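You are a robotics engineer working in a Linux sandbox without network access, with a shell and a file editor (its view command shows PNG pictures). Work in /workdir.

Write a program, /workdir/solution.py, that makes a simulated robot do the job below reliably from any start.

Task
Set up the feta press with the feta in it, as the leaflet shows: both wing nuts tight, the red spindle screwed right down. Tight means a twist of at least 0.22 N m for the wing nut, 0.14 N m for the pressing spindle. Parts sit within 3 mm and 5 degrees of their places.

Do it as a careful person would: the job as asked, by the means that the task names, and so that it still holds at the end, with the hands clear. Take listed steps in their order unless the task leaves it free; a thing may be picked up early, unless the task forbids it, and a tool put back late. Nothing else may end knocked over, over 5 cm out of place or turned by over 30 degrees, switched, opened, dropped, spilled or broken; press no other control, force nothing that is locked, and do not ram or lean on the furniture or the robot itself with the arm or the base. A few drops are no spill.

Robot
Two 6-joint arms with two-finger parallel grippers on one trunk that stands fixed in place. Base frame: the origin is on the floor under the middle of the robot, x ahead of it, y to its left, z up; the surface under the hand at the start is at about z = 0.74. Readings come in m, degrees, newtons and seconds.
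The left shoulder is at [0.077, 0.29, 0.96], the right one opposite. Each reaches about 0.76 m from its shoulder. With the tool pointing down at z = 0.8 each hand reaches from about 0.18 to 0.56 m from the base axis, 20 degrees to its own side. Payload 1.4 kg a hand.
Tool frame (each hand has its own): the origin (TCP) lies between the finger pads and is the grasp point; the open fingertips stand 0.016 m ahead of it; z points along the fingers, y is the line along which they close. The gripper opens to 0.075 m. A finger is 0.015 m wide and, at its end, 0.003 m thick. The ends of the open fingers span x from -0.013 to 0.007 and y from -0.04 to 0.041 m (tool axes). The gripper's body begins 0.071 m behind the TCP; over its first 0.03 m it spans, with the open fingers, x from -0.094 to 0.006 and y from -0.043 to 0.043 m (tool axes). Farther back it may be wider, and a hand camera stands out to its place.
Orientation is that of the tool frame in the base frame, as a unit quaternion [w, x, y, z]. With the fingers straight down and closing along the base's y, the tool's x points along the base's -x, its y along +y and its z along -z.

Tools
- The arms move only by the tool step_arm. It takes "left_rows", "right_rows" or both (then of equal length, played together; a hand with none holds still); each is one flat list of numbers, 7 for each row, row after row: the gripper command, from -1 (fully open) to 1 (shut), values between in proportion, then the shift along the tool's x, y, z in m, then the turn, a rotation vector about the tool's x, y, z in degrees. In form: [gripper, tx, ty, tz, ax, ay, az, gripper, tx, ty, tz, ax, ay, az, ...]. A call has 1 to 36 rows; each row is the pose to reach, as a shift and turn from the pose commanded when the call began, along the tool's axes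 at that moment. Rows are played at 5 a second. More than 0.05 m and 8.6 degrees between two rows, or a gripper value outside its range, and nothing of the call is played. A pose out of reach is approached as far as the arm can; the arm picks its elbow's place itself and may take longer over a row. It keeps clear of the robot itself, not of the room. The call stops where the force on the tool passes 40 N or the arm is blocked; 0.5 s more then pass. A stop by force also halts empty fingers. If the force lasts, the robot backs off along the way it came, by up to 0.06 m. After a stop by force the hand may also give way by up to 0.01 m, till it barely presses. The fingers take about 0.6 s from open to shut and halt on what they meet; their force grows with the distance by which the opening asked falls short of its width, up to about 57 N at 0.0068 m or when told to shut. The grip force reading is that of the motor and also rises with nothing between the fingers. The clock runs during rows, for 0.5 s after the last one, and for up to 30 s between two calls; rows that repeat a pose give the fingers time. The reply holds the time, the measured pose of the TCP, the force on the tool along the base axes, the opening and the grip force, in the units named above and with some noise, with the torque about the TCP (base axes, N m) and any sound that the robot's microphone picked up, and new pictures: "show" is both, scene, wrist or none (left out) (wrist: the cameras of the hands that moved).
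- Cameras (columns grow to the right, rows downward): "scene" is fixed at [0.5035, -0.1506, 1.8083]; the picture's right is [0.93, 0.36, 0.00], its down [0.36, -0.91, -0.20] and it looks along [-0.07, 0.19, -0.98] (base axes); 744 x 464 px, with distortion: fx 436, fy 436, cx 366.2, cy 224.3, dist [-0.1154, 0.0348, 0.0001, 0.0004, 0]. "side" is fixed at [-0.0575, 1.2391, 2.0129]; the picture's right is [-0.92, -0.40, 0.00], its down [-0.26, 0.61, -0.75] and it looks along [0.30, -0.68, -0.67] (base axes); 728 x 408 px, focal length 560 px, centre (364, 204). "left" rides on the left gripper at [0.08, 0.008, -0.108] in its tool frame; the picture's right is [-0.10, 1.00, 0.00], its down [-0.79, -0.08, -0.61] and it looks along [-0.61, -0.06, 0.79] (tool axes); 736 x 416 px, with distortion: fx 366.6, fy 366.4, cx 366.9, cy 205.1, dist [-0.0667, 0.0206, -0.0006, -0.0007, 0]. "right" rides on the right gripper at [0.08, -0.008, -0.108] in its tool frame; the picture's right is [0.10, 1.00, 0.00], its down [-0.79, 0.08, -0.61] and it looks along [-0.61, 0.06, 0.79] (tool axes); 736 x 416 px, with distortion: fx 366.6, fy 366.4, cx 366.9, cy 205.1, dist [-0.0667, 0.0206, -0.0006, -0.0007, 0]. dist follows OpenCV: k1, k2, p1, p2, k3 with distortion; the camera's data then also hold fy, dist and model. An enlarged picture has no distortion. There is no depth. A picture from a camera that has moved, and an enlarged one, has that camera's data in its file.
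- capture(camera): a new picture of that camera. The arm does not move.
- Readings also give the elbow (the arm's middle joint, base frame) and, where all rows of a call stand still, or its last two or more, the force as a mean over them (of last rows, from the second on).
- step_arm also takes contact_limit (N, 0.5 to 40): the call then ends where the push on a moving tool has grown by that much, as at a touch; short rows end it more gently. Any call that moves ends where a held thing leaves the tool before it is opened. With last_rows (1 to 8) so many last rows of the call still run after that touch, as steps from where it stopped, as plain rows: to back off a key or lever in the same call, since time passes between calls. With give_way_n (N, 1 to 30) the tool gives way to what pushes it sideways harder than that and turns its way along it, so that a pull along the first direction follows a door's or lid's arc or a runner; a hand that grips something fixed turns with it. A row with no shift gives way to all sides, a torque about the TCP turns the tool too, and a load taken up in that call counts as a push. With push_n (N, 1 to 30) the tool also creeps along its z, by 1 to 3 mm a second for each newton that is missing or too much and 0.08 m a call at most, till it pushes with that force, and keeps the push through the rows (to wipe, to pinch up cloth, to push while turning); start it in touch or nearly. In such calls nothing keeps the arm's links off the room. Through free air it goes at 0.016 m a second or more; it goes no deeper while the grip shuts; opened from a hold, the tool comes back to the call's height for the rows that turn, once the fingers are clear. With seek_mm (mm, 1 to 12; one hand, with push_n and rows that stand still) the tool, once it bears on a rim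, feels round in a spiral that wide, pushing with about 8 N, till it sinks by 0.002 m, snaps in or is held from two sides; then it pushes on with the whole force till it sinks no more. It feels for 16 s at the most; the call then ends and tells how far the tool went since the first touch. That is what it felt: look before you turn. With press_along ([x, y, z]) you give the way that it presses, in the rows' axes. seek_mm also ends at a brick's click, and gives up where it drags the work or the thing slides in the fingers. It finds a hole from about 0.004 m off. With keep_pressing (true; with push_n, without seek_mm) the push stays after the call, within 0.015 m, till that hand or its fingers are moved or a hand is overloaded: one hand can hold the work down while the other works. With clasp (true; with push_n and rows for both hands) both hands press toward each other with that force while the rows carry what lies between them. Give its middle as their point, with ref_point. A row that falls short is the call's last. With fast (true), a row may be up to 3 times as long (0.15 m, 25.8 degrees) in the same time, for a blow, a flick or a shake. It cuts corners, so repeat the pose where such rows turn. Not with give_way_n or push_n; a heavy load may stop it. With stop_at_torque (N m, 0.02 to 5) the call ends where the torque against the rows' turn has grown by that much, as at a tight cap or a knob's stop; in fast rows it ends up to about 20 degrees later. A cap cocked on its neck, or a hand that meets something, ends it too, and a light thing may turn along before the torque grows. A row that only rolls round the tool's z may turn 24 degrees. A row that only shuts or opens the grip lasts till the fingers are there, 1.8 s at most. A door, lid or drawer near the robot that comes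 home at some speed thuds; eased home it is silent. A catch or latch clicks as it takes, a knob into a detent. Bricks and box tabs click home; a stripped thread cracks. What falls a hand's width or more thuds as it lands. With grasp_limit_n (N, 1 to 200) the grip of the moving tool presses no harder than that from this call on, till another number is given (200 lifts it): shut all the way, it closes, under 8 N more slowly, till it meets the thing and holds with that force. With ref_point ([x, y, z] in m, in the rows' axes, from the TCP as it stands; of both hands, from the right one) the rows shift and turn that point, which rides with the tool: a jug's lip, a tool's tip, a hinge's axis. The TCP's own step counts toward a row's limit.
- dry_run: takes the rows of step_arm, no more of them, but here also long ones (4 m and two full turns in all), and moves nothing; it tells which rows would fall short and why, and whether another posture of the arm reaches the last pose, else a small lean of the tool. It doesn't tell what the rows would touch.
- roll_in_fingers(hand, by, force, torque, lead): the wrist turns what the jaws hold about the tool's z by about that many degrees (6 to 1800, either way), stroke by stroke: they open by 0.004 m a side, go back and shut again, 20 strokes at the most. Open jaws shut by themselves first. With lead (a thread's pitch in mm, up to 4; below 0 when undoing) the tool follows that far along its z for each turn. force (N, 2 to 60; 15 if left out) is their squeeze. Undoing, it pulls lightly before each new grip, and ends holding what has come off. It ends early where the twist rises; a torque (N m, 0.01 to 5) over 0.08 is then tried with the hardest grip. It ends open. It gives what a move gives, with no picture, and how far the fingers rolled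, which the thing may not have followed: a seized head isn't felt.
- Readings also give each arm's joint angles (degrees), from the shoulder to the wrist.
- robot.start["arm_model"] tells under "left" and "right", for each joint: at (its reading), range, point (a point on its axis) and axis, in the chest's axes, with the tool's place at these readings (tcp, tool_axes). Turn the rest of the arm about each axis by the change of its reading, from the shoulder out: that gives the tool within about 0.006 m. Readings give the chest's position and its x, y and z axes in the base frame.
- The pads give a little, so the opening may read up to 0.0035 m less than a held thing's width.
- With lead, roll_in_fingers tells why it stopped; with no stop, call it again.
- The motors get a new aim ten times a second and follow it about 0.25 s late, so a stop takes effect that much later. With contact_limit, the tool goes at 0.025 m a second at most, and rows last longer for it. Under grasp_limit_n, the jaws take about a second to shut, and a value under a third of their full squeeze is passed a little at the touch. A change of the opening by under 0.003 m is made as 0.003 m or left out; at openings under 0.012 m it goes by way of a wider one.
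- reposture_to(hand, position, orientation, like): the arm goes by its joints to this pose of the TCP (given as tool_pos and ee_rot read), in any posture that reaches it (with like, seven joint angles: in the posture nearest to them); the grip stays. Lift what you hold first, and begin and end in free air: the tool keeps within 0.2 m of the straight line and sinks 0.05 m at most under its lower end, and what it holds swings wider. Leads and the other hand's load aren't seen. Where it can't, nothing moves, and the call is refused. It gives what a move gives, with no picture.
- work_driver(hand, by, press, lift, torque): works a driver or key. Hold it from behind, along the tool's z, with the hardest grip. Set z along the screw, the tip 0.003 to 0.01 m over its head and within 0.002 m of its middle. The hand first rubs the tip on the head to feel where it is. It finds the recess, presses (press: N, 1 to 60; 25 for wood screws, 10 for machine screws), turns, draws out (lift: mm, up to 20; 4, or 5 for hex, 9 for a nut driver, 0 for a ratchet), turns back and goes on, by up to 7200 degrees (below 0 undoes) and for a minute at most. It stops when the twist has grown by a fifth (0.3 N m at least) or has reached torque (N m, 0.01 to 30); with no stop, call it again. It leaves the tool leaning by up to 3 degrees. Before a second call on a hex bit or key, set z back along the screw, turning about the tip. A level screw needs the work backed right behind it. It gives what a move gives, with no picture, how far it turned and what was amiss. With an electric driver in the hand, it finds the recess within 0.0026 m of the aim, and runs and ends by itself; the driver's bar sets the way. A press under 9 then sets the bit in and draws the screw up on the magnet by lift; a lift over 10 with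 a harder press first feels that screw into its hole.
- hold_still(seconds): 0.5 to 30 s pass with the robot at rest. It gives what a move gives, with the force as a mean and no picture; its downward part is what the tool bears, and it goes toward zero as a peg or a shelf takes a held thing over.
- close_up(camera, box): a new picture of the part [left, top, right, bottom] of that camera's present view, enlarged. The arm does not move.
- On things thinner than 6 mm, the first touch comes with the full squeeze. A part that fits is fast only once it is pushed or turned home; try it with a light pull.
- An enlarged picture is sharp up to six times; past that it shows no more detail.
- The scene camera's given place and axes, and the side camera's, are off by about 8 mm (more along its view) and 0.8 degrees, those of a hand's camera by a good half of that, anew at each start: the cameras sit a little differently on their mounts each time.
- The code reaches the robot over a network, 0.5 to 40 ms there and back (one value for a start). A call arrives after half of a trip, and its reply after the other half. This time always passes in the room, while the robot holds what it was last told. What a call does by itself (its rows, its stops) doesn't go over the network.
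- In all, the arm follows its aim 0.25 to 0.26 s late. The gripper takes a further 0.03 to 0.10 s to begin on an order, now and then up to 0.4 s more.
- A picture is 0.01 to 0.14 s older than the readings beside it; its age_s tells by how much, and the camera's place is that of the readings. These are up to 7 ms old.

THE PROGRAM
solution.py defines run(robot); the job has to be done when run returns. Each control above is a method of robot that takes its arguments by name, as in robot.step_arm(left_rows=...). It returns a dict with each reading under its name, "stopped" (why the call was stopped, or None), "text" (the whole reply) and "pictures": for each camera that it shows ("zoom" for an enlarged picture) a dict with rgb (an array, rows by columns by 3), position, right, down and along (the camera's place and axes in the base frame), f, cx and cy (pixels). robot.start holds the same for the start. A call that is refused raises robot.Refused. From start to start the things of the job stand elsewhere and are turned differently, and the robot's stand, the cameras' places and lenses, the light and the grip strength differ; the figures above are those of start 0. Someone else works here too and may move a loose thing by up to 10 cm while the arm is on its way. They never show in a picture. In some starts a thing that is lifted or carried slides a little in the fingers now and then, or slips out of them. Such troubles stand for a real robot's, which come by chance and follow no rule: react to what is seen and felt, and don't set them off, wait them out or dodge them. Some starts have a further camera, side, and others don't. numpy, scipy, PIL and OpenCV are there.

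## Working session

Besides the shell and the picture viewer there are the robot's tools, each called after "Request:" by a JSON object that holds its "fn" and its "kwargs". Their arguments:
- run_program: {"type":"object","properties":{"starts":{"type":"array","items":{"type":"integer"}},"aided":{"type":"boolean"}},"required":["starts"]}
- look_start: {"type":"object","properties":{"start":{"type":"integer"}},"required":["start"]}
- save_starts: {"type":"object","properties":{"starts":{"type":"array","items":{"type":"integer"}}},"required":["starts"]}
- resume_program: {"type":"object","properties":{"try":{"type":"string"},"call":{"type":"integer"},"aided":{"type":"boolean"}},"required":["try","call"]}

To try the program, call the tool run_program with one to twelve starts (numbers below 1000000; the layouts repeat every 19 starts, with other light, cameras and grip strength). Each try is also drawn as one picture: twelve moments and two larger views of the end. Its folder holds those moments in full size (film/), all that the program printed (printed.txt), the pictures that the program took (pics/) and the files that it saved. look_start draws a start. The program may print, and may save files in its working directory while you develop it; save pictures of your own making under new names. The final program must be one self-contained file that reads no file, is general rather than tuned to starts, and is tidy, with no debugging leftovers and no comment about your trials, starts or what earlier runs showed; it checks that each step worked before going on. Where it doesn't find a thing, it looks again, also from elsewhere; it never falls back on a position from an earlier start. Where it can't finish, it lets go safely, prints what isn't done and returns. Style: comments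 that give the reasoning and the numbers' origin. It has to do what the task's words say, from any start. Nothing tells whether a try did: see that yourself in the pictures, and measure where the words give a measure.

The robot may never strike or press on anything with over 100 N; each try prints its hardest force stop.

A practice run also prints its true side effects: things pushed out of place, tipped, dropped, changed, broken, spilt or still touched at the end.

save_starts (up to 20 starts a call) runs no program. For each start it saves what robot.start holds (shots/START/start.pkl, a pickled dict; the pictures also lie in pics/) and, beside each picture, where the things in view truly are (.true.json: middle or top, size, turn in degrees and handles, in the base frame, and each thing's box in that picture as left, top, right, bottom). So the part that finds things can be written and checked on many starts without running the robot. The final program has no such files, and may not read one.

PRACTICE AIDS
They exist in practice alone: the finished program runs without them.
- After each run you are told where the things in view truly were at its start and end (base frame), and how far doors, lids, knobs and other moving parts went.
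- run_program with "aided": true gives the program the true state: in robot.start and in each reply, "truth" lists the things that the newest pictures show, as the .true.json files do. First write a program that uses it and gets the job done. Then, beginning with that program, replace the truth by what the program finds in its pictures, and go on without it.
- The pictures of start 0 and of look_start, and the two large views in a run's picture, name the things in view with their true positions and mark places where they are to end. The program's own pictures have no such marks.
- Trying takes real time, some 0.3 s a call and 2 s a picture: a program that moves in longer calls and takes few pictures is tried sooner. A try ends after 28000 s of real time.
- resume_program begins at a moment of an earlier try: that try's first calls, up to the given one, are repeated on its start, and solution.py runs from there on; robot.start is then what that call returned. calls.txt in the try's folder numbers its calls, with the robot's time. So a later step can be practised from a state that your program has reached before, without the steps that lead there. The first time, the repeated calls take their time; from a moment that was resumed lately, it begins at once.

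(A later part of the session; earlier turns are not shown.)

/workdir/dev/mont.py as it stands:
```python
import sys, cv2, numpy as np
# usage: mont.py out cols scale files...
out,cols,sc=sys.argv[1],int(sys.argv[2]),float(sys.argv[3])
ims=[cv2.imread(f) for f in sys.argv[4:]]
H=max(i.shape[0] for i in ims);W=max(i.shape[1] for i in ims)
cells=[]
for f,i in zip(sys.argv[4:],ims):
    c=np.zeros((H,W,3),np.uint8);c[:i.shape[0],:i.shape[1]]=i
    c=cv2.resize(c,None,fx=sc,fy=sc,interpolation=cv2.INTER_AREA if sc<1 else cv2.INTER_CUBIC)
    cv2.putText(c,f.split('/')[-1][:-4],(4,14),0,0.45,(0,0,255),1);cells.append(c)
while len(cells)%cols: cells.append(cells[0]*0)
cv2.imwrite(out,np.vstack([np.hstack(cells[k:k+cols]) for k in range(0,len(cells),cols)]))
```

Request:
{"fn": "run_program", "kwargs": {"starts": [147,148,149,152,153,157,158,159,161,162], "aided": true}}

```text
start 147: the program ran to its end; ended at 1513 s after 909 calls; force stops 0; side effects: none; picture: runs/044_start147/film.png
truly, at the start (base frame, m): press base middle [0.507, 0.08, 0.807], turned -24.0 degrees; drip tray middle [0.614, 0.296, 0.761], turned -102.0 degrees; drain plate middle [0.495, 0.321, 0.766], turned -102.0 degrees; cheese mould middle [0.369, 0.335, 0.779], turned 105.0 degrees; feta block middle [0.304, -0.283, 0.76], turned -76.0 degrees; pressing plate middle [0.329, -0.127, 0.767], turned 57.0 degrees; cross bar middle [0.615, -0.199, 0.769], turned -82.0 degrees; spacer tube middle [0.482, 0.456, 0.795], turned -102.0 degrees; spacer tube middle [0.58, 0.436, 0.795], turned -102.0 degrees; wing nut middle [0.506, -0.196, 0.76], turned 83.0 degrees; wing nut middle [0.399, -0.255, 0.76], turned 169.0 degrees; pressing spindle middle [0.562, -0.304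, 0.773], turned 108.0 degrees; green prep board middle [0.496, -0.215, 0.757], turned -82.0 degrees; white prep board middle [0.511, 0.353, 0.753], turned -102.0 degrees
truly, at the end (base frame, m): press base middle [0.396, 0.142, 0.807], turned 6.0 degrees; drip tray middle [0.395, 0.143, 0.773], turned -174.0 degrees; drain plate middle [0.395, 0.142, 0.782], turned -175.0 degrees; cheese mould middle [0.395, 0.142, 0.801], turned -174.0 degrees; feta block middle [0.396, 0.142, 0.794], turned -175.0 degrees; pressing plate middle [0.396, 0.142, 0.829], turned 6.0 degrees; cross bar middle [0.395, 0.143, 0.857], turned 6.0 degrees; spacer tube middle [0.308, 0.134, 0.807], turned -10.0 degrees; spacer tube middle [0.483, 0.151, 0.807], turned -127.0 degrees; wing nut middle [0.483, 0.151, 0.875], turned 174.0 degrees; wing nut middle [0.308, 0.133, 0.875], turned 172.0 degrees; pressing spindle middle [0.395, 0.143, 0.876], turned -173.0 degrees
A hitch: the nut lies otherwise than planned.
A hitch: the fingers missed the nut.
A hitch: the nut lies otherwise than planned.
A hitch: the nut lies otherwise than planned.
A hitch: the nut lies otherwise than planned.
DONE real 3082 cpu 249 rss 269 ['358:nut lies otherwise than planned', '378:fingers missed nut', '386:nut lies otherwise than planned', '389:nut lies otherwise than planned', '555:nut lies otherwise than planned']

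start 148: the program ran to its end; ended at 1329 s after 887 calls; force stops 0; side effects: none; picture: runs/044_start148/film.png
truly, at the start (base frame, m): press base middle [0.392, 0.158, 0.807], turned 164.0 degrees; drip tray middle [0.562, 0.464, 0.761], turned -87.0 degrees; drain plate middle [0.437, 0.381, 0.766], turned -101.0 degrees; cheese mould middle [0.3, 0.508, 0.779], turned -78.0 degrees; feta block middle [0.443, -0.06, 0.772], turned -90.0 degrees; pressing plate middle [0.305, -0.006, 0.767], turned -149.0 degrees; cross bar middle [0.528, -0.11, 0.769], turned -90.0 degrees; spacer tube middle [0.361, 0.53, 0.795], turned -85.0 degrees; spacer tube middle [0.461, 0.539, 0.795], turned -85.0 degrees; wing nut middle [0.368, -0.179, 0.763], turned -90.0 degrees; wing nut middle [0.277, -0.147, 0.76], turned -134.0 degrees; pressing spindle middle [0.448, -0.18, 0.783], turned -90.0 degrees; white prep board middle [0.419, 0.44, 0.753], turned -85.0 degrees; red lead middle [0.556, -0.36, 0.743]; blue lead middle [0.556, -0.51, 0.743]; green prep board middle [0.408, -0.109, 0.757], turned -90.0 degrees
truly, at the end (base frame, m): press base middle [0.395, 0.149, 0.807], turned 155.0 degrees; drip tray middle [0.395, 0.15, 0.773], turned 155.0 degrees; drain plate middle [0.394, 0.149, 0.782], turned 154.0 degrees; cheese mould middle [0.395, 0.15, 0.801], turned 155.0 degrees; feta block middle [0.393, 0.15, 0.794], turned -26.0 degrees; pressing plate middle [0.394, 0.15, 0.829], turned 155.0 degrees; cross bar middle [0.395, 0.149, 0.857], turned -25.0 degrees; spacer tube middle [0.316, 0.188, 0.807], turned 13.0 degrees; spacer tube middle [0.475, 0.111, 0.807], turned -81.0 degrees; wing nut middle [0.475, 0.111, 0.875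], turned 176.0 degrees; wing nut middle [0.316, 0.187, 0.875], turned -171.0 degrees; pressing spindle middle [0.395, 0.149, 0.876], turned -22.0 degrees; white prep board middle [0.419, 0.44, 0.753], turned -85.0 degrees
A hitch: the nut lies otherwise than planned.
A hitch: the nut lies otherwise than planned.
DONE real 2819 cpu 187 rss 246 ['383:nut lies otherwise than planned', '412:nut lies otherwise than planned']

start 149: the program ran to its end; ended at 1524 s after 956 calls; force stops 0; side effects: none; picture: runs/044_start149/film.png
truly, at the start (base frame, m): press base middle [0.54, 0.135, 0.807], turned 180.0 degrees; drip tray middle [0.654, 0.421, 0.761], turned -4.0 degrees; drain plate middle [0.478, 0.367, 0.766], turned -89.0 degrees; cheese mould middle [0.348, 0.47, 0.779], turned 170.0 degrees; feta block middle [0.559, -0.09, 0.772], turned -101.0 degrees; pressing plate middle [0.428, -0.033, 0.767], turned 149.0 degrees; cross bar middle [0.633, -0.155, 0.769], turned -101.0 degrees; spacer tube middle [0.435, 0.496, 0.795], turned -89.0 degrees; spacer tube middle [0.535, 0.498, 0.795], turned -89.0 degrees; wing nut middle [0.448, -0.2, 0.76], turned 35.0 degrees; wing nut middle [0.394, -0.18, 0.763], turned -101.0 degrees; pressing spindle middle [0.511, -0.232, 0.773], turned -110.0 degrees; white prep board middle [0.487, 0.402, 0.753], turned -89.0 degrees; red lead middle [0.656, -0.41, 0.743]; green prep board middle [0.515, -0.132, 0.757], turned -101.0 degrees
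truly, at the end (base frame, m): press base middle [0.391, 0.157, 0.807], turned 173.0 degrees; drip tray middle [0.391, 0.157, 0.773], turned -7.0 degrees; drain plate middle [0.391, 0.157, 0.782], turned 173.0 degrees; cheese mould middle [0.391, 0.157, 0.801], turned 173.0 degrees; feta block middle [0.39, 0.157, 0.794], turned -7.0 degrees; pressing plate middle [0.39, 0.158, 0.829], turned 173.0 degrees; cross bar middle [0.391, 0.157, 0.857], turned -7.0 degrees; spacer tube middle [0.479, 0.147, 0.807], turned -118.0 degrees; spacer tube middle [0.305, 0.167, 0.807], turned -4.0 degrees; wing nut middle [0.479, 0.147, 0.875], turned 14.0 degrees; wing nut middle [0.304, 0.167, 0.875], turned 13.0 degrees; pressing spindle middle [0.391, 0.157, 0.876], turned 132.0 degrees
A hitch: the tray isn't where it was.
A hitch: the nut lies otherwise than planned.
DONE real 3171 cpu 242 rss 259 ["57:tray isn't where it was", '414:nut lies otherwise than planned']

start 152: the program ran to its end; ended at 1322 s after 826 calls; force stops 0; side effects: none; picture: runs/044_start152/film.png
truly, at the start (base frame, m): press base middle [0.544, 0.073, 0.807], turned 174.0 degrees; drip tray middle [0.62, 0.324, 0.761], turned -80.0 degrees; drain plate middle [0.5, 0.304, 0.766], turned -80.0 degrees; cheese mould middle [0.36, 0.324, 0.779], turned 87.0 degrees; feta block middle [0.544, -0.147, 0.772], turned -89.0 degrees; pressing plate middle [0.381, -0.139, 0.767], turned 13.0 degrees; cross bar middle [0.63, -0.196, 0.769], turned -89.0 degrees; spacer tube middle [0.439, 0.425, 0.795], turned -80.0 degrees; spacer tube middle [0.538, 0.442, 0.795], turned -80.0 degrees; wing nut middle [0.472, -0.279, 0.76], turned 38.0 degrees; wing nut middle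 [0.408, -0.292, 0.76], turned 7.0 degrees; pressing spindle middle [0.571, -0.251, 0.783], turned -123.0 degrees; green prep board middle [0.51, -0.197, 0.757], turned -89.0 degrees; white prep board middle [0.504, 0.34, 0.753], turned -80.0 degrees
truly, at the end (base frame, m): press base middle [0.373, 0.119, 0.807], turned 158.0 degrees; drip tray middle [0.373, 0.119, 0.773], turned -22.0 degrees; drain plate middle [0.372, 0.119, 0.782], turned -22.0 degrees; cheese mould middle [0.373, 0.12, 0.801], turned 158.0 degrees; feta block middle [0.372, 0.12, 0.794], turned 158.0 degrees; pressing plate middle [0.374, 0.121, 0.829], turned 158.0 degrees; cross bar middle [0.373, 0.119, 0.857], turned -22.0 degrees; spacer tube middle [0.292, 0.152, 0.807], turned 104.0 degrees; spacer tube middle [0.455, 0.086, 0.807], turned -10.0 degrees; wing nut middle [0.455, 0.086, 0.875], turned -135.0 degrees; wing nut middle [0.291, 0.152, 0.875], turned -149.0 degrees; pressing spindle middle [0.373, 0.119, 0.876], turned -110.0 degrees
A hitch: the nut lies otherwise than planned.
A hitch: the nut lies otherwise than planned.
DONE real 2864 cpu 180 rss 240 ['364:nut lies otherwise than planned', '525:nut lies otherwise than planned']

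start 153: the program ran to its end; ended at 1404 s after 933 calls; force stops 0; side effects: none; picture: runs/044_start153/film.png
truly, at the start (base frame, m): press base middle [0.513, 0.056, 0.807], turned -3.0 degrees; drip tray middle [0.626, 0.288, 0.761], turned -73.0 degrees; drain plate middle [0.486, 0.323, 0.766], turned -90.0 degrees; cheese mould middle [0.358, 0.337, 0.779], turned 115.0 degrees; feta block middle [0.57, -0.147, 0.772], turned -92.0 degrees; pressing plate middle [0.445, -0.123, 0.767], turned 102.0 degrees; cross bar middle [0.654, -0.2, 0.769], turned -92.0 degrees; spacer tube middle [0.446, 0.453, 0.795], turned -90.0 degrees; spacer tube middle [0.546, 0.453, 0.795], turned -90.0 degrees; wing nut middle [0.487, -0.293, 0.76], turned 158.0 degrees; wing nut middle [0.393, -0.272, 0.76], turned -96.0 degrees; pressing spindle middle [0.572, -0.267, 0.783], turned -92.0 degrees; white prep board middle [0.496, 0.358, 0.753], turned -90.0 degrees; green prep board middle [0.534, -0.196, 0.757], turned -92.0 degrees
truly, at the end (base frame, m): press base middle [0.413, 0.095, 0.807], turned 48.0 degrees; drip tray middle [0.413, 0.094, 0.773], turned 48.0 degrees; drain plate middle [0.414, 0.094, 0.782], turned -132.0 degrees; cheese mould middle [0.412, 0.094, 0.801], turned 48.0 degrees; feta block middle [0.412, 0.093, 0.794], turned -132.0 degrees; pressing plate middle [0.412, 0.093, 0.829], turned 48.0 degrees; cross bar middle [0.413, 0.095, 0.857], turned -132.0 degrees; spacer tube middle [0.472, 0.16, 0.807], turned -76.0 degrees; spacer tube middle [0.354, 0.029, 0.807], turned -106.0 degrees; wing nut middle [0.354, 0.029, 0.875], turned 68.0 degrees; wing nut middle [0.471, 0.16, 0.875], turned -68.0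 degrees; pressing spindle middle [0.413, 0.095, 0.876], turned -37.0 degrees
A hitch: the drain isn't where it was.
A hitch: the nut lies otherwise than planned.
A hitch: the nut lies otherwise than planned.
DONE real 2952 cpu 202 rss 255 ["91:drain isn't where it was", '406:nut lies otherwise than planned', '591:nut lies otherwise than planned']

start 157: the program ran to its end; ended at 1216 s after 796 calls; force stops 0; side effects: none; picture: runs/044_start157/film.png
truly, at the start (base frame, m): press base middle [0.426, 0.118, 0.807], turned 19.0 degrees; drip tray middle [0.518, 0.356, 0.761], turned -92.0 degrees; drain plate middle [0.397, 0.361, 0.766], turned -92.0 degrees; cheese mould middle [0.272, 0.354, 0.779], turned 162.0 degrees; feta block middle [0.446, -0.085, 0.772], turned 99.0 degrees; pressing plate middle [0.327, -0.036, 0.765], turned -18.0 degrees; cross bar middle [0.544, -0.184, 0.769], turned -94.0 degrees; spacer tube middle [0.361, 0.492, 0.795], turned -92.0 degrees; spacer tube middle [0.461, 0.488, 0.795], turned -92.0 degrees; wing nut middle [0.38, -0.244, 0.763], turned -94.0 degrees; wing nut middle [0.29, -0.236, 0.76], turned 161.0 degrees; pressing spindle middle [0.46, -0.249, 0.783], turned -94.0 degrees; white prep board middle [0.408, 0.395, 0.753], turned -92.0 degrees; red lead middle [0.556, -0.41, 0.743]; green prep board middle [0.424, -0.177, 0.757], turned -94.0 degrees; blue lead middle [0.556, -0.56, 0.743]
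truly, at the end (base frame, m): press base middle [0.358, 0.108, 0.807], turned 14.0 degrees; drip tray middle [0.357, 0.108, 0.773], turned -166.0 degrees; drain plate middle [0.357, 0.108, 0.782], turned -166.0 degrees; cheese mould middle [0.357, 0.108, 0.801], turned -166.0 degrees; feta block middle [0.357, 0.108, 0.794], turned 15.0 degrees; pressing plate middle [0.358, 0.108, 0.829], turned 14.0 degrees; cross bar middle [0.358, 0.109, 0.857], turned -166.0 degrees; spacer tube middle [0.272, 0.086, 0.807], turned -176.0 degrees; spacer tube middle [0.443, 0.13, 0.807], turned 7.0 degrees; wing nut middle [0.443, 0.13, 0.875], turned -146.0 degrees; wing nut middle [0.273, 0.086, 0.875], turned -39.0 degrees; pressing spindle middle [0.358, 0.109, 0.876], turned -76.0 degrees; white prep board middle [0.408, 0.395, 0.753], turned -92.0 degrees
DONE real 2646 cpu 135 rss 226

start 158: the program ran to its end; ended at 1642 s after 1090 calls; force stops 0; side effects: none; picture: runs/044_start158/film.png
truly, at the start (base frame, m): press base middle [0.555, 0.138, 0.807], turned -179.0 degrees; drip tray middle [0.644, 0.363, 0.761], turned -90.0 degrees; drain plate middle [0.515, 0.304, 0.766], turned -96.0 degrees; cheese mould middle [0.379, 0.426, 0.779], turned 104.0 degrees; feta block middle [0.538, -0.104, 0.772], turned -89.0 degrees; pressing plate middle [0.399, -0.047, 0.767], turned -65.0 degrees; cross bar middle [0.624, -0.153, 0.769], turned -89.0 degrees; spacer tube middle [0.482, 0.493, 0.795], turned -90.0 degrees; spacer tube middle [0.582, 0.493, 0.795], turned -90.0 degrees; wing nut middle [0.452, -0.169, 0.76], turned 138.0 degrees; wing nut middle [0.435, -0.249, 0.76], turned -88.0 degrees; pressing spindle middle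 [0.545, -0.224, 0.783], turned -89.0 degrees; white prep board middle [0.532, 0.398, 0.753], turned -90.0 degrees; green prep board middle [0.504, -0.155, 0.757], turned -89.0 degrees; red lead middle [0.656, -0.41, 0.743]
truly, at the end (base frame, m): press base middle [0.378, 0.138, 0.807], turned 170.0 degrees; drip tray middle [0.377, 0.138, 0.773], turned -11.0 degrees; drain plate middle [0.378, 0.14, 0.782], turned 169.0 degrees; cheese mould middle [0.379, 0.14, 0.801], turned -11.0 degrees; feta block middle [0.377, 0.14, 0.794], turned 169.0 degrees; pressing plate middle [0.379, 0.141, 0.829], turned 169.0 degrees; cross bar middle [0.378, 0.138, 0.857], turned -11.0 degrees; spacer tube middle [0.464, 0.122, 0.807], turned -67.0 degrees; spacer tube middle [0.292, 0.154, 0.807], turned -161.0 degrees; wing nut middle [0.464, 0.122, 0.875], turned 7.0 degrees; wing nut middle [0.291, 0.154, 0.875], turned 8.0 degrees; pressing spindle middle [0.378, 0.138, 0.876], turned -23.0 degrees
A hitch: the nut lies otherwise than planned.
A hitch: the nut lies otherwise than planned.
A hitch: the nut has slipped.
A hitch: the nut lies otherwise than planned.
DONE real 3560 cpu 242 rss 294 ['397:nut lies otherwise than planned', '605:nut lies otherwise than planned', '622:nut has slipped', '638:nut lies otherwise than planned']

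start 159: the program ran to its end; ended at 1433 s after 920 calls; force stops 0; side effects: none; picture: runs/044_start159/film.png
truly, at the start (base frame, m): press base middle [0.525, 0.189, 0.807], turned -165.0 degrees; drip tray middle [0.63, 0.483, 0.761], turned 0.0 degrees; drain plate middle [0.471, 0.406, 0.766], turned -90.0 degrees; cheese mould middle [0.351, 0.519, 0.779], turned 60.0 degrees; feta block middle [0.528, -0.019, 0.772], turned -86.0 degrees; pressing plate middle [0.325, -0.217, 0.763], turned 98.0 degrees; cross bar middle [0.616, -0.063, 0.769], turned -86.0 degrees; spacer tube middle [0.431, 0.537, 0.795], turned -90.0 degrees; spacer tube middle [0.531, 0.536, 0.795], turned -90.0 degrees; wing nut middle [0.459, -0.072, 0.76], turned -70.0 degrees; wing nut middle [0.391, -0.148, 0.763], turned -86.0 degrees; pressing spindle middle [0.553, -0.111, 0.773], turned 94.0 degrees; white prep board middle [0.481, 0.441, 0.753], turned -90.0 degrees; red lead middle [0.656, -0.36, 0.743]; blue lead middle [0.656, -0.51, 0.743]; green prep board middle [0.496, -0.071, 0.757], turned -86.0 degrees
truly, at the end (base frame, m): press base middle [0.391, 0.194, 0.807], turned 156.0 degrees; drip tray middle [0.392, 0.194, 0.773], turned -25.0 degrees; drain plate middle [0.392, 0.194, 0.782], turned 156.0 degrees; cheese mould middle [0.392, 0.194, 0.801], turned -24.0 degrees; feta block middle [0.392, 0.194, 0.794], turned -24.0 degrees; pressing plate middle [0.393, 0.194, 0.829], turned 156.0 degrees; cross bar middle [0.39, 0.194, 0.857], turned -25.0 degrees; spacer tube middle [0.311, 0.23, 0.807], turned -144.0 degrees; spacer tube middle [0.471, 0.157, 0.807], turned -151.0 degrees; wing nut middle [0.471, 0.157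, 0.875], turned 174.0 degrees; wing nut middle [0.311, 0.23, 0.875], turned 147.0 degrees; pressing spindle middle [0.39, 0.194, 0.876], turned 114.0 degrees
A hitch: the bar can't be brought to its place from where it seems to be.
A hitch: the nut lies otherwise than planned.
DONE real 2919 cpu 221 rss 228 ["334:bar can't be brought to its place from whe", '404:nut lies otherwise than planned']

start 161: the program ran to its end; ended at 1090 s after 604 calls; force stops 0; side effects: none; picture: runs/044_start161/film.png
truly, at the start (base frame, m): press base middle [0.536, 0.152, 0.807], turned 9.0 degrees; drip tray middle [0.657, 0.479, 0.761], turned 125.0 degrees; drain plate middle [0.494, 0.395, 0.766], turned -90.0 degrees; cheese mould middle [0.372, 0.355, 0.779], turned -22.0 degrees; feta block middle [0.459, -0.05, 0.772], turned -134.0 degrees; pressing plate middle [0.373, -0.216, 0.767], turned 79.0 degrees; cross bar middle [0.619, -0.104, 0.769], turned -90.0 degrees; spacer tube middle [0.454, 0.525, 0.795], turned -90.0 degrees; spacer tube middle [0.554, 0.524, 0.795], turned -90.0 degrees; wing nut middle [0.459, -0.173, 0.763], turned -90.0 degrees; wing nut middle [0.36, -0.108, 0.76], turned 148.0 degrees; pressing spindle middle [0.533, -0.207, 0.773], turned -113.0 degrees; white prep board middle [0.504, 0.429, 0.753], turned -90.0 degrees; green prep board middle [0.499, -0.104, 0.757], turned -90.0 degrees
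truly, at the end (base frame, m): press base middle [0.389, 0.168, 0.807], turned -7.0 degrees; drip tray middle [0.389, 0.168, 0.773], turned 173.0 degrees; drain plate middle [0.388, 0.168, 0.782], turned 174.0 degrees; cheese mould middle [0.389, 0.167, 0.801], turned -6.0 degrees; feta block middle [0.388, 0.168, 0.794], turned -6.0 degrees; pressing plate middle [0.39, 0.167, 0.829], turned 173.0 degrees; cross bar middle [0.619, -0.104, 0.769], turned -90.0 degrees; spacer tube middle [0.475, 0.158, 0.807], turned -123.0 degrees; spacer tube middle [0.485, 0.277, 0.755], turned -34.0 degrees; wing nut middle [0.459, -0.173, 0.763], turned -90.0 degrees; wing nut middle [0.358, -0.106, 0.76], turned 148.0 degrees; pressing spindle middle [0.533, -0.207, 0.773], turned -113.0 degrees
A hitch: the tube has slipped.
A hitch: the tube can't be brought to its place from where it seems to be.
A hitch: the tube can't be brought to its place from where it seems to be.
A hitch: the tube can't be brought to its place from where it seems to be.
A hitch: the tube can't be brought to its place from where it seems to be.
A hitch: the tube can't be brought to its place from where it seems to be.
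A hitch: the tube can't be brought to its place from where it seems to be.
A hitch: the tube can't be brought to its place from where it seems to be.
A hitch: the tube can't be brought to its place from where it seems to be.
A hitch: the tube can't be brought to its place from where it seems to be.
A hitch: the tube can't be brought to its place from where it seems to be.
A hitch: the tube can't be brought to its place from where it seems to be.
A hitch: the tube can't be brought to its place from where it seems to be.
A hitch: the tube can't be brought to its place from where it seems to be.
A hitch: the tube can't be brought to its place from where it seems to be.
GAVE UP ('tube', -1) the tube can't be brought to its place from where it seems to be
real 2256 cpu 538 rss 308 ['353:tube has slipped', "374:tube can't be brought to its place from wh", "391:tube can't be brought to its place from wh", "410:tube can't be brought to its place from wh", "427:tube can't be brought to its place from wh", "444:tube can't be brought to its place from wh", "463:tube can't be brought to its place from wh", "480:tube can't be brought to its place from wh", "497:tube can't be brought to its place from wh", "516:tube can't be brought to its place from wh", "533:tube can't be brought to its place from wh", "550:tube can't be brought to its place from wh", "569:tube can't be brought to its place from wh", "586:tube can't be brought to its place from wh"]

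start 162: the program ran to its end; ended at 1368 s after 729 calls; force stops 0; side effects: none; picture: runs/044_start162/film.png
truly, at the start (base frame, m): press base middle [0.499, 0.029, 0.807], turned -7.0 degrees; drip tray middle [0.566, 0.244, 0.761], turned -100.0 degrees; drain plate middle [0.445, 0.265, 0.766], turned -100.0 degrees; cheese mould middle [0.319, 0.203, 0.779], turned -84.0 degrees; feta block middle [0.495, -0.195, 0.772], turned -81.0 degrees; pressing plate middle [0.37, -0.187, 0.767], turned -50.0 degrees; cross bar middle [0.587, -0.231, 0.769], turned -81.0 degrees; spacer tube middle [0.428, 0.399, 0.795], turned -100.0 degrees; spacer tube middle [0.526, 0.383, 0.795], turned -100.0 degrees; wing nut middle [0.422, -0.353, 0.76], turned 121.0 degrees; wing nut middle [0.397, -0.305, 0.76], turned 14.0 degrees; pressing spindle middle [0.49, -0.314, 0.773], turned 7.0 degrees; green prep board middle [0.468, -0.25, 0.757], turned -81.0 degrees; white prep board middle [0.461, 0.298, 0.753], turned -100.0 degrees
truly, at the end (base frame, m): press base middle [0.352, 0.08, 0.807], turned 7.0 degrees; drip tray middle [0.352, 0.08, 0.773], turned 6.0 degrees; drain plate middle [0.351, 0.079, 0.782], turned 6.0 degrees; cheese mould middle [0.351, 0.079, 0.801], turned 7.0 degrees; feta block middle [0.351, 0.078, 0.794], turned 7.0 degrees; pressing plate middle [0.352, 0.079, 0.829], turned 7.0 degrees; cross bar middle [0.352, 0.08, 0.857], turned 6.0 degrees; spacer tube middle [0.264, 0.07, 0.807], turned -3.0 degrees; spacer tube middle [0.44, 0.09, 0.807], turned -3.0 degrees; wing nut middle [0.435, 0.05, 0.772], turned 85.0 degrees; wing nut middle [0.264, 0.069, 0.875], turned -155.0 degrees; pressing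 spindle middle [0.49, -0.314, 0.773], turned 7.0 degrees
A hitch: the bar has slipped.
A hitch: the bar lies otherwise than planned.
A hitch: the nut lies otherwise than planned.
A hitch: the nut has slipped.
A hitch: the nut lies otherwise than planned.
A hitch: the nut isn't where it was.
A hitch: the nut can't be brought to its place from where it seems to be.
A hitch: the nut can't be brought to its place from where it seems to be.
A hitch: the nut can't be brought to its place from where it seems to be.
A hitch: the nut can't be brought to its place from where it seems to be.
A hitch: the nut can't be brought to its place from where it seems to be.
A hitch: the nut can't be brought to its place from where it seems to be.
A hitch: the nut can't be brought to its place from where it seems to be.
A hitch: the nut can't be brought to its place from where it seems to be.
A hitch: the nut can't be brought to its place from where it seems to be.
A hitch: the nut can't be brought to its place from where it seems to be.
A hitch: the nut can't be brought to its place from where it seems to be.
A hitch: the nut can't be brought to its place from where it seems to be.
A hitch: the nut can't be brought to its place from where it seems to be.
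GAVE UP ('nut', -1) the nut can't be brought to its place from where it seems to be
real 2715 cpu 475 rss 363 ['276:bar has slipped', '295:bar lies otherwise than planned', '332:nut lies otherwise than planned', '374:nut has slipped', '525:nut lies otherwise than planned', "627:nut isn't where it was", "656:nut can't be brought to its place from whe", "662:nut can't be brought to its place from whe", "668:nut can't be brought to its place from whe", "674:nut can't be brought to its place from whe", "680:nut can't be brought to its place from whe", "686:nut can't be brought to its place from whe", "692:nut can't be brought to its place from whe", "698:nut can't be brought to its place from whe", "704:nut can't be brought to its place from whe", "710:nut can't be brought to its place from whe", "716:nut can't be brought to its place from whe", "722:nut can't be brought to its place from whe"]
```

```bash
cd /workdir; dev/lg 044_start161 325 380 180 | grep -v "route\|steer miss" | cut -c1-170 | head -70; ls runs/044_start161/ov | tail -3
```

```text
 325 442.4 step l 2 p [470.8 156.6 963.6] q [-9 28 77 68 -14 -106] w17.1 g26 F [-1.6, 0.1, -0.1] M [0.02, 0.03, 0.02] 
 326 442.4 see base left f366 True [0.77 0.91 n489] [0.77 0.91 n489] d [0. 0.1 -0.1 0.1 0. -0.1]
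 326 442.4 see mould left f366 True [0.79 1.00 n390] d [-0.2 0. -0.1 -0. -0. -0.]
 326 442.4 see tube left f366 True [0.79 1.00 n123] [0.79 1.00 n124] d [-0.1 0. -0. 0.1 0.1 -0.]
 327 442.4 see tube left f1074 True [0.69 1.00 n123] d [0.1 -0.1 0.1 -0.1 -0. -0.]
 327 442.4 aim [-0.2 -0.1 116.4 -0. 0.1 0.1] stray 0.2 infingers [-0.8 0.1 -1.1 -0.1 -0.4 0.1]
 328 444.2 step l 4 {'contact_limit': 4} p [470.6 156.6 955.6] q [-9 28 79 67 -14 -106] w17.1 g26 F [-1.9, 0.5, -0.7] M [0.0, -0.03, -0.02] STOP stopped in row 1 (left ha
 329 456.7 step l 2 {'seek_mm': 4, 'push_n': 4, 'press_along': [-0.26497359793788633, 0.03885382517080008, 0.9634725593733577]} p [470.4 156.4 876.9] q [-9 31 92 51 -14 -
 330 458.2 hold l 0 {'seconds': 1} p [470.4 156.4 876.9] q [-9 31 92 51 -14 -106] w17.1 g26 F [0.09, 0.04, 0.21] M [0.01, -0.01, 0.02] 
 331 460.2 step l 2 {'contact_limit': 8} p [470.5 156.3 847.7] q [-8 34 95 45 -14 -106] w17.1 g26 F [-0.5, -0.3, 0.3] M [0.03, -0.02, -0.02] 
 331 460.2 >> release left 
 332 461.4 step l 1 p [469.6 156.8 845.1] q [-9 34 96 44 -14 -106] w24.1 g0 F [0.88, -0.28, 0.08] M [0.01, 0.01, -0.02] 
 333 462.3 step l 2 p [469.4 167.9 881.7] q [-7 31 92 51 -14 -104] w24.1 g0 F [-0.3, 0.7, -1.8] M [-0.01, -0.02, -0.01] 
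 334 462.3 see base left f366 True [0.78 0.95 n390] [0.78 0.95 n390] d [0.2 -1. 0.2 -0.2 -0.1 0.1]
 334 462.3 see mould left f366 True [0.85 1.00 n273] d [0.1 0. -0.4 0. 0. 0.]
 334 462.3 see tube left f366 True [0.83 0.99 n129] [0.83 0.98 n130] d [-0.5 -0.1 -0. 0. -0.1 -0.]
 335 462.3 see tube left f1329 True [0.80 1.00 n130] d [-0.1 -0.1 0.2 -0.1 0. 0.]
 335 462.3 EST dra[-0.3, 0.5, 27.8, 0.3] mou[0.7, -0.7, 34.8, 0.2] pla[1.1, -1.0, 75.1, 0.4] tub[87.5, -0.3, 25.1, -30.0] tra[0.1, -0.0, 24.6, -0.1] fet[0.6, -1.0, 34.2, 
 335 462.3 TRU tra[0.0, 0.0, 33.0]+0 dra[-1.0, -0.1, 42.0]+1 mou[0.1, -1.0, 61.0]+1 fet[-1.0, -0.1, 54.0]+1 pla[1.1, -0.9, 89.0]+0 tub[86.6, 0.6, 67.0]+64
 335 462.3 CHECKPOINT tube-1 after call 335
 335 462.3 >> stack tube 
 335 462.3 leg tube left grasp [0. -2.3 83.7] z [0.0, 0.26, -0.97] y [1.0, 0.0, 0.0] direct cpu 0.3
 335 462.3 >> take left tube 
 336 470.6 step l 34 p [549.8 506.5 913.1] q [14 57 39 77 15 108] w24.1 g0 F [-2.71, -0.42, -0.27] M [0.0, -0.03, 0.02] 
 337 470.6 see tube left f366 True [0.86 1.00 n145] [0.86 1.00 n145] d [-0.5 4. -0.1 0.4 0.2 0.9]
 338 470.6 see tube left f1434 True [0.64 1.00 n146] d [0. 0.3 0.4 0.2 0. 0.3]
 339 471.7 step l 1 {'grasp_limit_n': 200} p [548.6 504.9 911.1] q [14 57 40 77 15 108] w32.2 g0 F [0.52, -0.02, 0.16] M [-0.02, -0.02, -0.02] 
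 340 472.9 step l 3 p [546.9 514.9 859.7] q [15 58 50 66 16 108] w32.2 g0 F [1.0, 0.3, -0.5] M [-0.01, 0.04, 0.01] 
 341 472.9 see tube left f366 True [0.85 1.00 n147] [0.85 1.00 n147] d [-0.2 0. -0.2 0. -0. -0.3]
 342 472.9 see tube left f1244 True [0.71 0.99 n147] d [0. 0.2 0.4 0.1 -0. -0.5]
 343 474.0 step l 2 p [547.2 516.6 856.2] q [15 58 51 65 16 108] w32.2 g0 F [1.0, -0.2, -0.5] M [-0.01, -0.02, 0.01] 
 344 474.9 step l 2 p [545.7 516.1 852.4] q [15 57 53 63 16 109] w32.2 g0 F [0.8, 0.4, -0.7] M [-0.06, 0.01, 0.03] 
 345 475.9 step l 2 p [549.7 516.1 858.9] q [15 57 51 65 16 109] w32.2 g0 F [-2.5, -0.5, 0.5] M [-0.03, -0.04, -0.02] 
 346 476.8 step l 2 p [545.5 515.5 852.9] q [15 57 52 64 16 109] w32.2 g0 F [1.6, 0.5, 0.8] M [0.0, 0.0, 0.0] 
 347 478.2 step l 2 {'contact_limit': 5} p [546.6 521.1 836.3] q [15 59 54 61 16 109] w32.2 g0 F [1.1, 0.5, 0.8] M [-0.03, 0.04, -0.01] 
 348 479.2 step l 2 p [546.9 520.9 836.] q [15 59 54 61 16 109] w32.2 g0 F [-1.4, -0.4, 0.1] M [0.01, 0.04, 0.03] 
 349 480.5 step l 1 {'grasp_limit_n': 30} p [547.8 521.7 835.9] q [16 59 54 60 16 109] w17.1 g26 F [-0.64, -0.21, 0.12] M [0.0, 0.0, -0.05] 
 350 481.4 step l 2 p [547.7 521.8 860.7] q [16 58 50 65 16 109] w17.4 g27 F [-0.6, -0.3, -0.7] M [-0.01, -0.01, 0.04] 
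 351 481.4 see tube left f366 True [0.82 0.96 n122] [0.82 0.96 n122] d [0.2 0.2 -0.3 -0.1 -0.2 0.]
 352 481.4 see tube left f1077 True [0.68 0.97 n122] d [0. 0.3 0.4 0.2 0. 0.]
 352 481.4 taken [-0.5 0.2 -0. -0.2 -0.2 -0.1]
 352 481.4 leg tube left grasp [0.1 -2.1 83.8] z [-0.0, 0.26, -0.97] y [1.0, -0.0, -0.0] direct cpu 0.2
 352 481.4 >> hover left 
 353 485.1 step l 22 p [467.6 263.6 954.3] q [-17 27 80 70 15 95] w0.0 g4 F [2.1, -0.3, 0.8] M [0.03, 0.05, -0.02] STOP stopped in row 13 (left hand): the held thing left
 353 485.1 !! hover the tube has slipped
 353 485.1 !! stack the tube has slipped
 353 485.1 TROUBLE the tube has slipped
 353 485.1 >> recover 
 353 485.1 >> shed left
 354 487.7 hold l 0 {'seconds': 2} p [467.4 263.4 953.9] q [-17 27 80 70 15 95] w0.0 g4 F [0.34, -0.06, -0.07] M [0.0, 0.03, 0.01] 
 355 488.8 step l 1 p [467.8 263.2 954.3] q [-17 27 80 70 15 95] w75.0 g0 F [-0.68, 0.11, -0.02] M [0.02, 0.01, 0.02] 
 356 489.7 step l 2 p [465.9 254.4 992.2] q [-19 28 70 79 15 94] w75.0 g0 F [-1.9, 1.1, -0.8] M [0.0, 0.01, -0.02] 
 356 489.7 >> find_again tube 
 356 489.7 >> take_stock tube
 357 497.5 step l 36 p [133.4 539.1 1000.6] q [71 7 92 80 2 11] w75.0 g0 F [1.1, 1.2, 0.5] M [0.02, 0.01, 0.01] 
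 358 499.4 step l 7 p [102.7 536.4 999.5] q [81 6 94 80 0 1] w75.0 g0 F [-0.28, 0.73, 0.6] M [-0.01, 0.0, 0.0] 
 371 499.4 see base scene f1477 True [0.71 0.95 n723] [0.71 0.93 n722] d [0.4 -0.3 -0.3 -0.1 -0.2 0.2]
 371 499.4 see green board scene f1477 True [0.83 0.98 n251] [0.84 0.98 n251] d [-0.1 0. 0.4 -0. -0. 0.]
 371 499.4 see bar scene f1477 True [0.69 0.84 n497] [0.70 0.84 n497] d [-0.6 0.1 0.1 0. 0. 0.1]
 371 499.4 see spindle scene f1477 True [0.70 0.98 n265] [0.69 0.97 n266] d [-0. 0. -0. 0. 0. -0.]
 371 499.4 see nut scene f1477 True [0.74 0.91 n228] [0.74 0.91 n228] d [-0. -0. -0. 0. -0. -0.1]
 371 499.4 see nut scene f1477 True [0.74 0.95 n203] [0.76 0.96 n203] d [-2. 1. 0.2 -0. -0. -0.7]
 371 499.4 see tube scene f1477 True [0.86 1.00 n117] [0.86 1.00 n117] d [-0.2 0.1 -0.1 0. 0.5 0.3]
 371 499.4 >> stack tube 
 372 521.1 step l 20 p [455.6 278.6 862.6] q [-3 41 76 61 1 -2] w75.0 g0 F [-0.3, 0.0, 0.7] M [-0.03, 0.05, -0.01] 
 373 521.1 see tube left f366 True [0.84 0.94 n120] d [-0.7 2.2 -2. 0.1 0.1 0.]
 373 521.1 see tube left f366 True [0.79 1.00 n113] [0.80 1.00 n113] d [0.2 0.9 -0.9 0.4 -0.3 0.7]
 374 521.1 see tube left f1014 True [0.83 1.00 n112] d [-0.1 -0.1 0.5 1.3 0.7 0.5]
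 374 521.1 !! stack the tube can't be brought to its place from where it seems to be
 374 521.1 TROUBLE the tube can't be brought to its place from where it seems to be
0568_tube.jpg
0585_tube.jpg
0602_tube.jpg
```

```bash
cd /workdir; dev/lg 044_start162 590 662 180 | grep -v "route\|steer miss\|see \(base\|mould\|tube\|bar\|green\|white\|spindle\)" | cut -c1-170 | head -90; ls runs/044_start162/ov | tail -3
```

```text
 590 916.2 step l 2 p [382.6 -63.3 757.9] q [-54 67 52 58 -1 53] w31.3 g0 F [0.0, -1.9, 3.2] M [0.0, -0.01, -0.03] 
 591 917.1 step l 2 p [382.7 -63.9 759.7] q [-54 66 52 58 -1 53] w31.3 g0 F [0.6, -1.8, -0.3] M [0.03, 0.01, -0.02] 
 592 919.5 step l 1 {'grasp_limit_n': 7} p [383.7 -64.7 762.1] q [-54 66 51 58 -1 53] w16.6 g8 F [-0.05, -0.03, 0.32] M [0.0, 0.0, -0.03] 
 593 920.7 step l 1 {'grasp_limit_n': 60} p [383.5 -64.3 761.] q [-54 66 52 58 -1 53] w15.7 g60 F [0.51, -0.85, 0.43] M [0.02, 0.02, 0.0] 
 594 921.7 step l 2 p [383.3 -64.1 784.8] q [-54 64 50 61 -1 53] w15.7 g59 F [-1.1, 1.0, -1.0] M [-0.01, 0.02, 0.0] 
 595 921.7 see nut left f366 True [0.76 0.99 n149] [0.76 0.99 n149] d [-0.2 -0.4 0.1 0.5 0.3 0.2]
 596 921.7 see nut left f939 True [0.74 0.98 n149] d [0. 0. 0. 0.2 -0.2 -0.2]
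 596 921.7 taken [0.2 -0. 0.6 0.3 0.9 -0.1]
 596 921.7 leg nut left grasp [0.1 0.1 19.6] z [-0.02, -0.0, -1.0] y [-0.0, -1.0, 0.0] direct cpu 0.3
 596 921.7 >> hover left 
 597 930.3 step l 36 p [436.2 87.9 921.5] q [-25 31 78 68 1 -105] w15.7 g59 F [-0.56, 0.43, -0.76] M [0.03, 0.0, 0.01] 
 598 931.0 step l 1 p [436.3 89. 918.7] q [-25 32 77 68 1 -105] w15.7 g59 F [-1.7, 0.7, -0.1] M [0.0, 0.02, -0.02] 
 599 931.0 see nut left f366 True [0.74 0.72 n149] [0.74 0.72 n150] d [-0. 0. -0.2 0.4 -0.4 0.1]
 600 931.0 see nut left f936 True [0.68 0.58 n150] d [0. 0. 0. -0. -0.2 -0.2]
 600 931.0 aim [0.4 -0. 25.9 0.4 -0.3 0.1] stray 0.4 infingers [0.2 -0.1 0.8 0.8 0.5 0.]
 600 931.0 >> line_up left 
 601 932.4 step l 2 p [435.3 89.3 900.6] q [-25 32 81 64 1 -105] w15.7 g59 F [0.1, -1.0, 0.4] M [0.02, -0.01, -0.02] 
 602 933.3 step l 2 p [436.8 89.5 899.9] q [-24 32 81 64 1 -105] w15.7 g59 F [-1.5, 0.3, -0.2] M [0.04, 0.03, 0.01] 
 603 934.2 step l 2 p [436.1 89.5 899.4] q [-25 32 81 64 0 -105] w15.7 g59 F [-1.1, -0.6, -0.2] M [0.01, -0.01, 0.0] 
 604 935.2 step l 2 p [436.8 88. 902.2] q [-25 32 80 64 1 -104] w15.7 g59 F [-1.8, 0.6, -0.8] M [0.03, -0.01, -0.01] 
 605 935.2 see nut left f366 True [0.71 0.54 n150] [0.73 0.68 n145] d [2.7 12.8 -7.8 29.9 -5.5 1.9]
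 606 935.2 see nut left f930 True [0.61 0.66 n140] d [-0.1 0.1 0.5 0.8 0.2 0.]
 606 935.2 aim [3.4 12.1 1.6 30.7 -5.4 1.8] stray 13.9 infingers [-12.9 -0.9 8.1 1.7 -30.7 -2.2]
 607 937.4 step l 6 p [435.5 92.9 909.9] q [-13 32 90 54 -30 -90] w15.7 g59 F [-1.1, -0.5, 0.3] M [0.0, 0.05, 0.01] 
 608 938.3 step l 2 p [435.9 92. 910.6] q [-13 32 90 54 -30 -90] w15.7 g60 F [0.7, 0.1, 0.2] M [0.0, 0.01, -0.04] 
 609 938.3 see nut left f366 True [0.64 0.88 n154] [0.71 0.91 n141] d [-0.1 0.2 -0.8 0.5 0.4 -0.]
 610 938.3 see nut left f933 True [0.59 0.81 n140] d [0. 0.1 0.4 0.2 -0.1 0.1]
 610 938.3 aim [-0.2 1.3 6.1 0.5 0.1 -0.2] stray 1.3 infingers [-13.3 -0.9 8.3 1.3 -31.3 -2.3]
 611 939.7 step l 2 p [435.5 90.9 909.4] q [-13 32 91 53 -31 -91] w15.7 g59 F [0.3, 0.1, -0.1] M [0.02, 0.03, 0.02] 
 612 940.6 step l 2 p [437.4 90.2 912.5] q [-13 32 90 54 -31 -91] w15.7 g59 F [1.3, -0.1, 0.2] M [0.0, 0.03, -0.01] 
 613 941.5 step l 2 p [435.6 90.9 910.8] q [-13 32 90 54 -31 -91] w15.7 g59 F [1.2, 0.4, -0.5] M [0.01, 0.01, 0.03] 
 614 942.4 step l 2 p [436.1 91.5 910.8] q [-13 32 90 54 -31 -91] w15.7 g59 F [0.0, 0.7, -0.8] M [-0.02, 0.01, -0.01] 
 615 942.4 see nut left f366 True [0.63 0.90 n162] [0.72 0.93 n170] d [-0.8 0.4 -4.5 1.7 2.6 -0.9]
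 616 942.4 see nut left f951 True [0.59 0.83 n193] d [0. 0.1 -0.6 0.8 -0.1 0.]
 616 942.4 aim [-1. 0.5 1.3 2.6 2.7 -0.7] stray 1.3 infingers [-16.2 -0.1 12.5 -1.7 -33.3 -2.4]
 617 944.1 step l 2 {'contact_limit': 4} p [436.3 91.3 901.] q [-13 32 92 51 -31 -91] w15.7 g60 F [0.6, 0.3, 0.3] M [-0.02, 0.01, -0.02] 
 618 944.1 see nut left f366 True [0.69 0.92 n191] [0.68 0.92 n152] d [-0.1 0.2 -0.1 0.5 0.2 -0.1]
 619 944.1 see nut left f953 True [0.59 0.79 n191] d [-0. -0.1 0.3 0. 0. -0.1]
 619 944.1 aim [-0.7 0.6 -7.7 2.9 2.6 -0.9] stray 1.1 infingers [-16.3 0. 12.2 -2.1 -33.7 -2.3]
 620 946.4 step l 6 {'push_n': 3, 'press_along': [-0.5106071967765479, 0.07859463891138502, 0.8562144435445972]} p [437.6 89.2 894.7] q [-15 53 59 80 -28 -59] w15.7 g59 F
 620 946.4 ### stroke roll -91..-59 lean 32 z 31.2 False
 621 946.4 see nut left f366 True [0.64 0.83 n185] [0.64 0.82 n139] d [0.1 0. -0.2 -0.1 -0.2 0.7]
 622 946.4 see nut left f953 True [0.59 0.80 n142] d [0.2 -0.3 0.2 -0.5 -0.5 0.1]
 622 946.4 aim [1.2 -1.4 -14.1 1.8 0.4 -29.3] stray 12.6 infingers [-16.2 -0.4 12.2 -0.9 -33.7 -2.9]
 623 948.0 step l 1 p [438.3 90. 891.8] q [-15 53 58 80 -28 -59] w59.9 g0 F [-1.4, 0.79, 0.65] M [-0.03, 0.03, 0.02] 
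 624 948.9 step l 2 p [452.2 106.1 923.1] q [-12 50 56 81 -28 -55] w59.9 g0 F [-1.3, -0.8, 0.2] M [0.01, -0.02, 0.03] 
 624 948.9 >> screw_down nut 
 625 950.9 step l 7 p [434.4 88. 955.1] q [-25 39 58 80 0 -67] w59.9 g0 F [1.43, -0.95, 0.88] M [-0.03, 0.0, 0.02] 
 626 950.9 see nut left f366 False [0.32 0.00 n200] [0.31 0.00 n193] d [-0. -0. 0. -0. 0. -0.]
 627 950.9 see nut left f1137 False [0.27 0.01 n202] [0.26 0.02 n203] d [-0. -0. 0. -0. 0. -0.]
 627 950.9 !! screw_down the nut isn't where it was
 627 950.9 TROUBLE the nut isn't where it was
 627 950.9 >> recover 
 627 950.9 >> find_again nut 
 627 950.9 >> find_on_press nut left
 628 953.6 step l 8 p [290.3 69.4 955.4] q [-41 15 93 68 1 -54] w59.9 g0 F [0.53, -0.19, 0.28] M [-0.04, 0.01, 0.0] 
 629 953.6 EST3 dra[0.3, 0.1, 28.0, -0.4] mou[0.6, 0.3, 34.4, 0.1] pla[1.0, 0.2, 74.7, -0.4] 
 629 953.6 TRU3 tra[0.0, 0.0, 33.0]-1 dra[-1.1, -0.9, 42.0]-1 mou[-1.1, -0.9, 61.0]+0 fet[-1.2, -1.9, 54.0]+0 pla[-0.1, -1.0, 89.0]+0 bar[0.0, 0.0, 117.0]-1 
 629 953.6 see nut left f366 False [0.38 0.00 n156] [0.48 0.00 n95] d [-0. -0. 0. 0. -0. 0.]
 630 953.6 see nut left f1443 False [0.28 0.00 n188] [0.32 0.00 n159] d [-0. -0. 0. 0. -0. 0.]
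 631 961.1 step l 18 p [353.4 136.6 955.] q [-37 17 91 68 1 55] w59.9 g0 F [0.06, -0.43, 0.37] M [0.01, 0.0, 0.01] 
 632 961.1 EST3 dra[0.3, 0.1, 28.0, -0.4] mou[0.6, 0.3, 34.4, 0.1] pla[1.0, 0.2, 74.7, -0.4] 
 632 961.1 TRU3 tra[0.0, 0.0, 33.0]-1 dra[-1.1, -0.9, 42.0]-1 mou[-1.1, -0.9, 61.0]+0 fet[-1.2, -1.9, 54.0]+0 pla[-0.1, -1.0, 89.0]+0 bar[0.0, 0.0, 117.0]-1 
 632 961.1 see nut left f366 False [0.32 0.00 n173] [0.42 0.23 n147] d [-0. 0. 0. 0. -0. -0.]
 633 961.1 see nut left f1316 False [0.27 0.00 n149] [0.42 0.33 n64] d [-0. 0. 0. 0. -0. -0.]
 633 961.1 >> take_stock nut
 634 969.9 step l 27 p [116.3 536.9 1002.8] q [80 6 94 80 0 1] w59.9 g0 F [-0.04, 1.02, 0.38] M [0.07, -0.05, 0.02] 
 648 978.0 step l 25 p [366.9 138.9 961.1] q [-29 24 80 72 0 3] w59.9 g0 F [-1.38, 0.33, -0.57] M [0.0, -0.04, -0.02] 
 649 978.0 >> find_on_press nut right
 650 984.8 step l 25 p [115.7 535.5 1002.6] q [80 6 94 80 0 1] w59.9 g0 F [0.14, 1.01, 0.61] M [0.01, -0.02, -0.01] 
 651 991.0 step r 28 p [373.6 -12.7 940.2] q [42 35 66 73 14 -64] w47.5 g0 F [-1.89, -1.01, -0.41] M [-0.01, 0.01, -0.01] 
 652 991.0 EST3 dra[0.3, 0.0, 28.0, -0.4] mou[0.6, 0.3, 34.4, 0.1] pla[1.0, 0.2, 74.7, -0.4] 
 652 991.0 TRU3 tra[0.0, 0.0, 33.0]-1 dra[-1.1, -0.9, 42.0]-1 mou[-1.1, -0.9, 61.0]+0 fet[-1.2, -1.9, 54.0]+0 pla[-0.1, -1.0, 89.0]+0 bar[0.0, 0.0, 117.0]-1 
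 652 991.0 see nut right f366 True [0.83 1.00 n123] [0.81 1.00 n147] d [0.2 1.4 -2.5 3.6 0.6 0.1]
 652 991.0 >> start_thread nut 
 653 1010.6 step r 28 p [97.4 -566.3 1001.1] q [-80 7 93 80 0 -1] w47.5 g0 F [-0.2, -1.19, 0.74] M [-0.03, -0.01, -0.03] 
 654 1016.8 step l 28 p [402.6 3.3 867.] q [-42 43 70 66 15 -101] w59.9 g0 F [0.2, 0.3, 0.2] M [0.0, 0.03, 0.03] 
 655 1016.8 see nut left f366 True [0.76 0.98 n172] [0.76 0.98 n171] d [0.8 -0.9 1.9 -2.2 -2.3 -0.3]
 656 1016.8 see nut left f1326 True [0.77 0.85 n192] d [-1. -1.3 1.8 -0.7 0.6 0.2]
 656 1016.8 !! start_thread the nut can't be brought to its place from where it seems to be
 656 1016.8 TROUBLE the nut can't be brought to its place from where it seems to be
 656 1016.8 >> recover 
 656 1016.8 >> find_again nut 
 656 1016.8 >> find_on_press nut left
 657 1028.6 step l 13 p [289.7 70.3 952.] q [-41 15 93 68 1 -54] w59.9 g0 F [0.42, -0.51, 0.11] M [0.01, -0.01, -0.02] 
 658 1028.6 EST3 dra[0.3, 0.0, 28.0, -0.4] mou[0.6, 0.3, 34.4, 0.1] pla[1.0, 0.2, 74.7, -0.4] 
 658 1028.6 TRU3 tra[0.0, 0.0, 33.0]-1 dra[-1.1, -0.9, 42.0]-1 mou[-1.1, -0.9, 61.0]+0 fet[-1.2, -1.9, 54.0]+0 pla[-0.1, -1.0, 89.0]+0 bar[0.0, 0.0, 117.0]-1 
 658 1028.6 see nut left f366 True [0.75 0.97 n75] [0.77 0.95 n75] d [0.4 -1. 0.5 -0. 0.2 0.6]
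 659 1028.6 see nut left f1450 True [0.82 0.94 n73] d [0. -0.1 0.2 -0.1 -0.4 -0.2]
 659 1028.6 >> start_thread nut 
0724_bar.jpg
0724_nut.jpg
0727_nut.jpg
```

```bash
cd /workdir; o=runs/044_start162/ov; ls $o | grep -E "^06(0|1|2|5)" | tr '\n' ' '; python3 dev/mont.py /tmp/m.png 2 1 runs/044_start161/ov/0373_tube.jpg $o/0599_nut.jpg $o/0605_nut.jpg $o/0615_nut.jpg $o/0618_nut.jpg $o/0655_nut.jpg
```

```text
0605_bar.jpg 0605_nut.jpg 0609_bar.jpg 0609_nut.jpg 0615_bar.jpg 0615_nut.jpg 0618_bar.jpg 0618_nut.jpg 0621_base.jpg 0621_nut.jpg 0626_bar.jpg 0626_nut.jpg 0627_nut.jpg 0629_bar.jpg 0629_nut.jpg 0652_bar.jpg 0652_nut.jpg 0655_nut.jpg 0658_bar.jpg 0658_nut.jpg 
```

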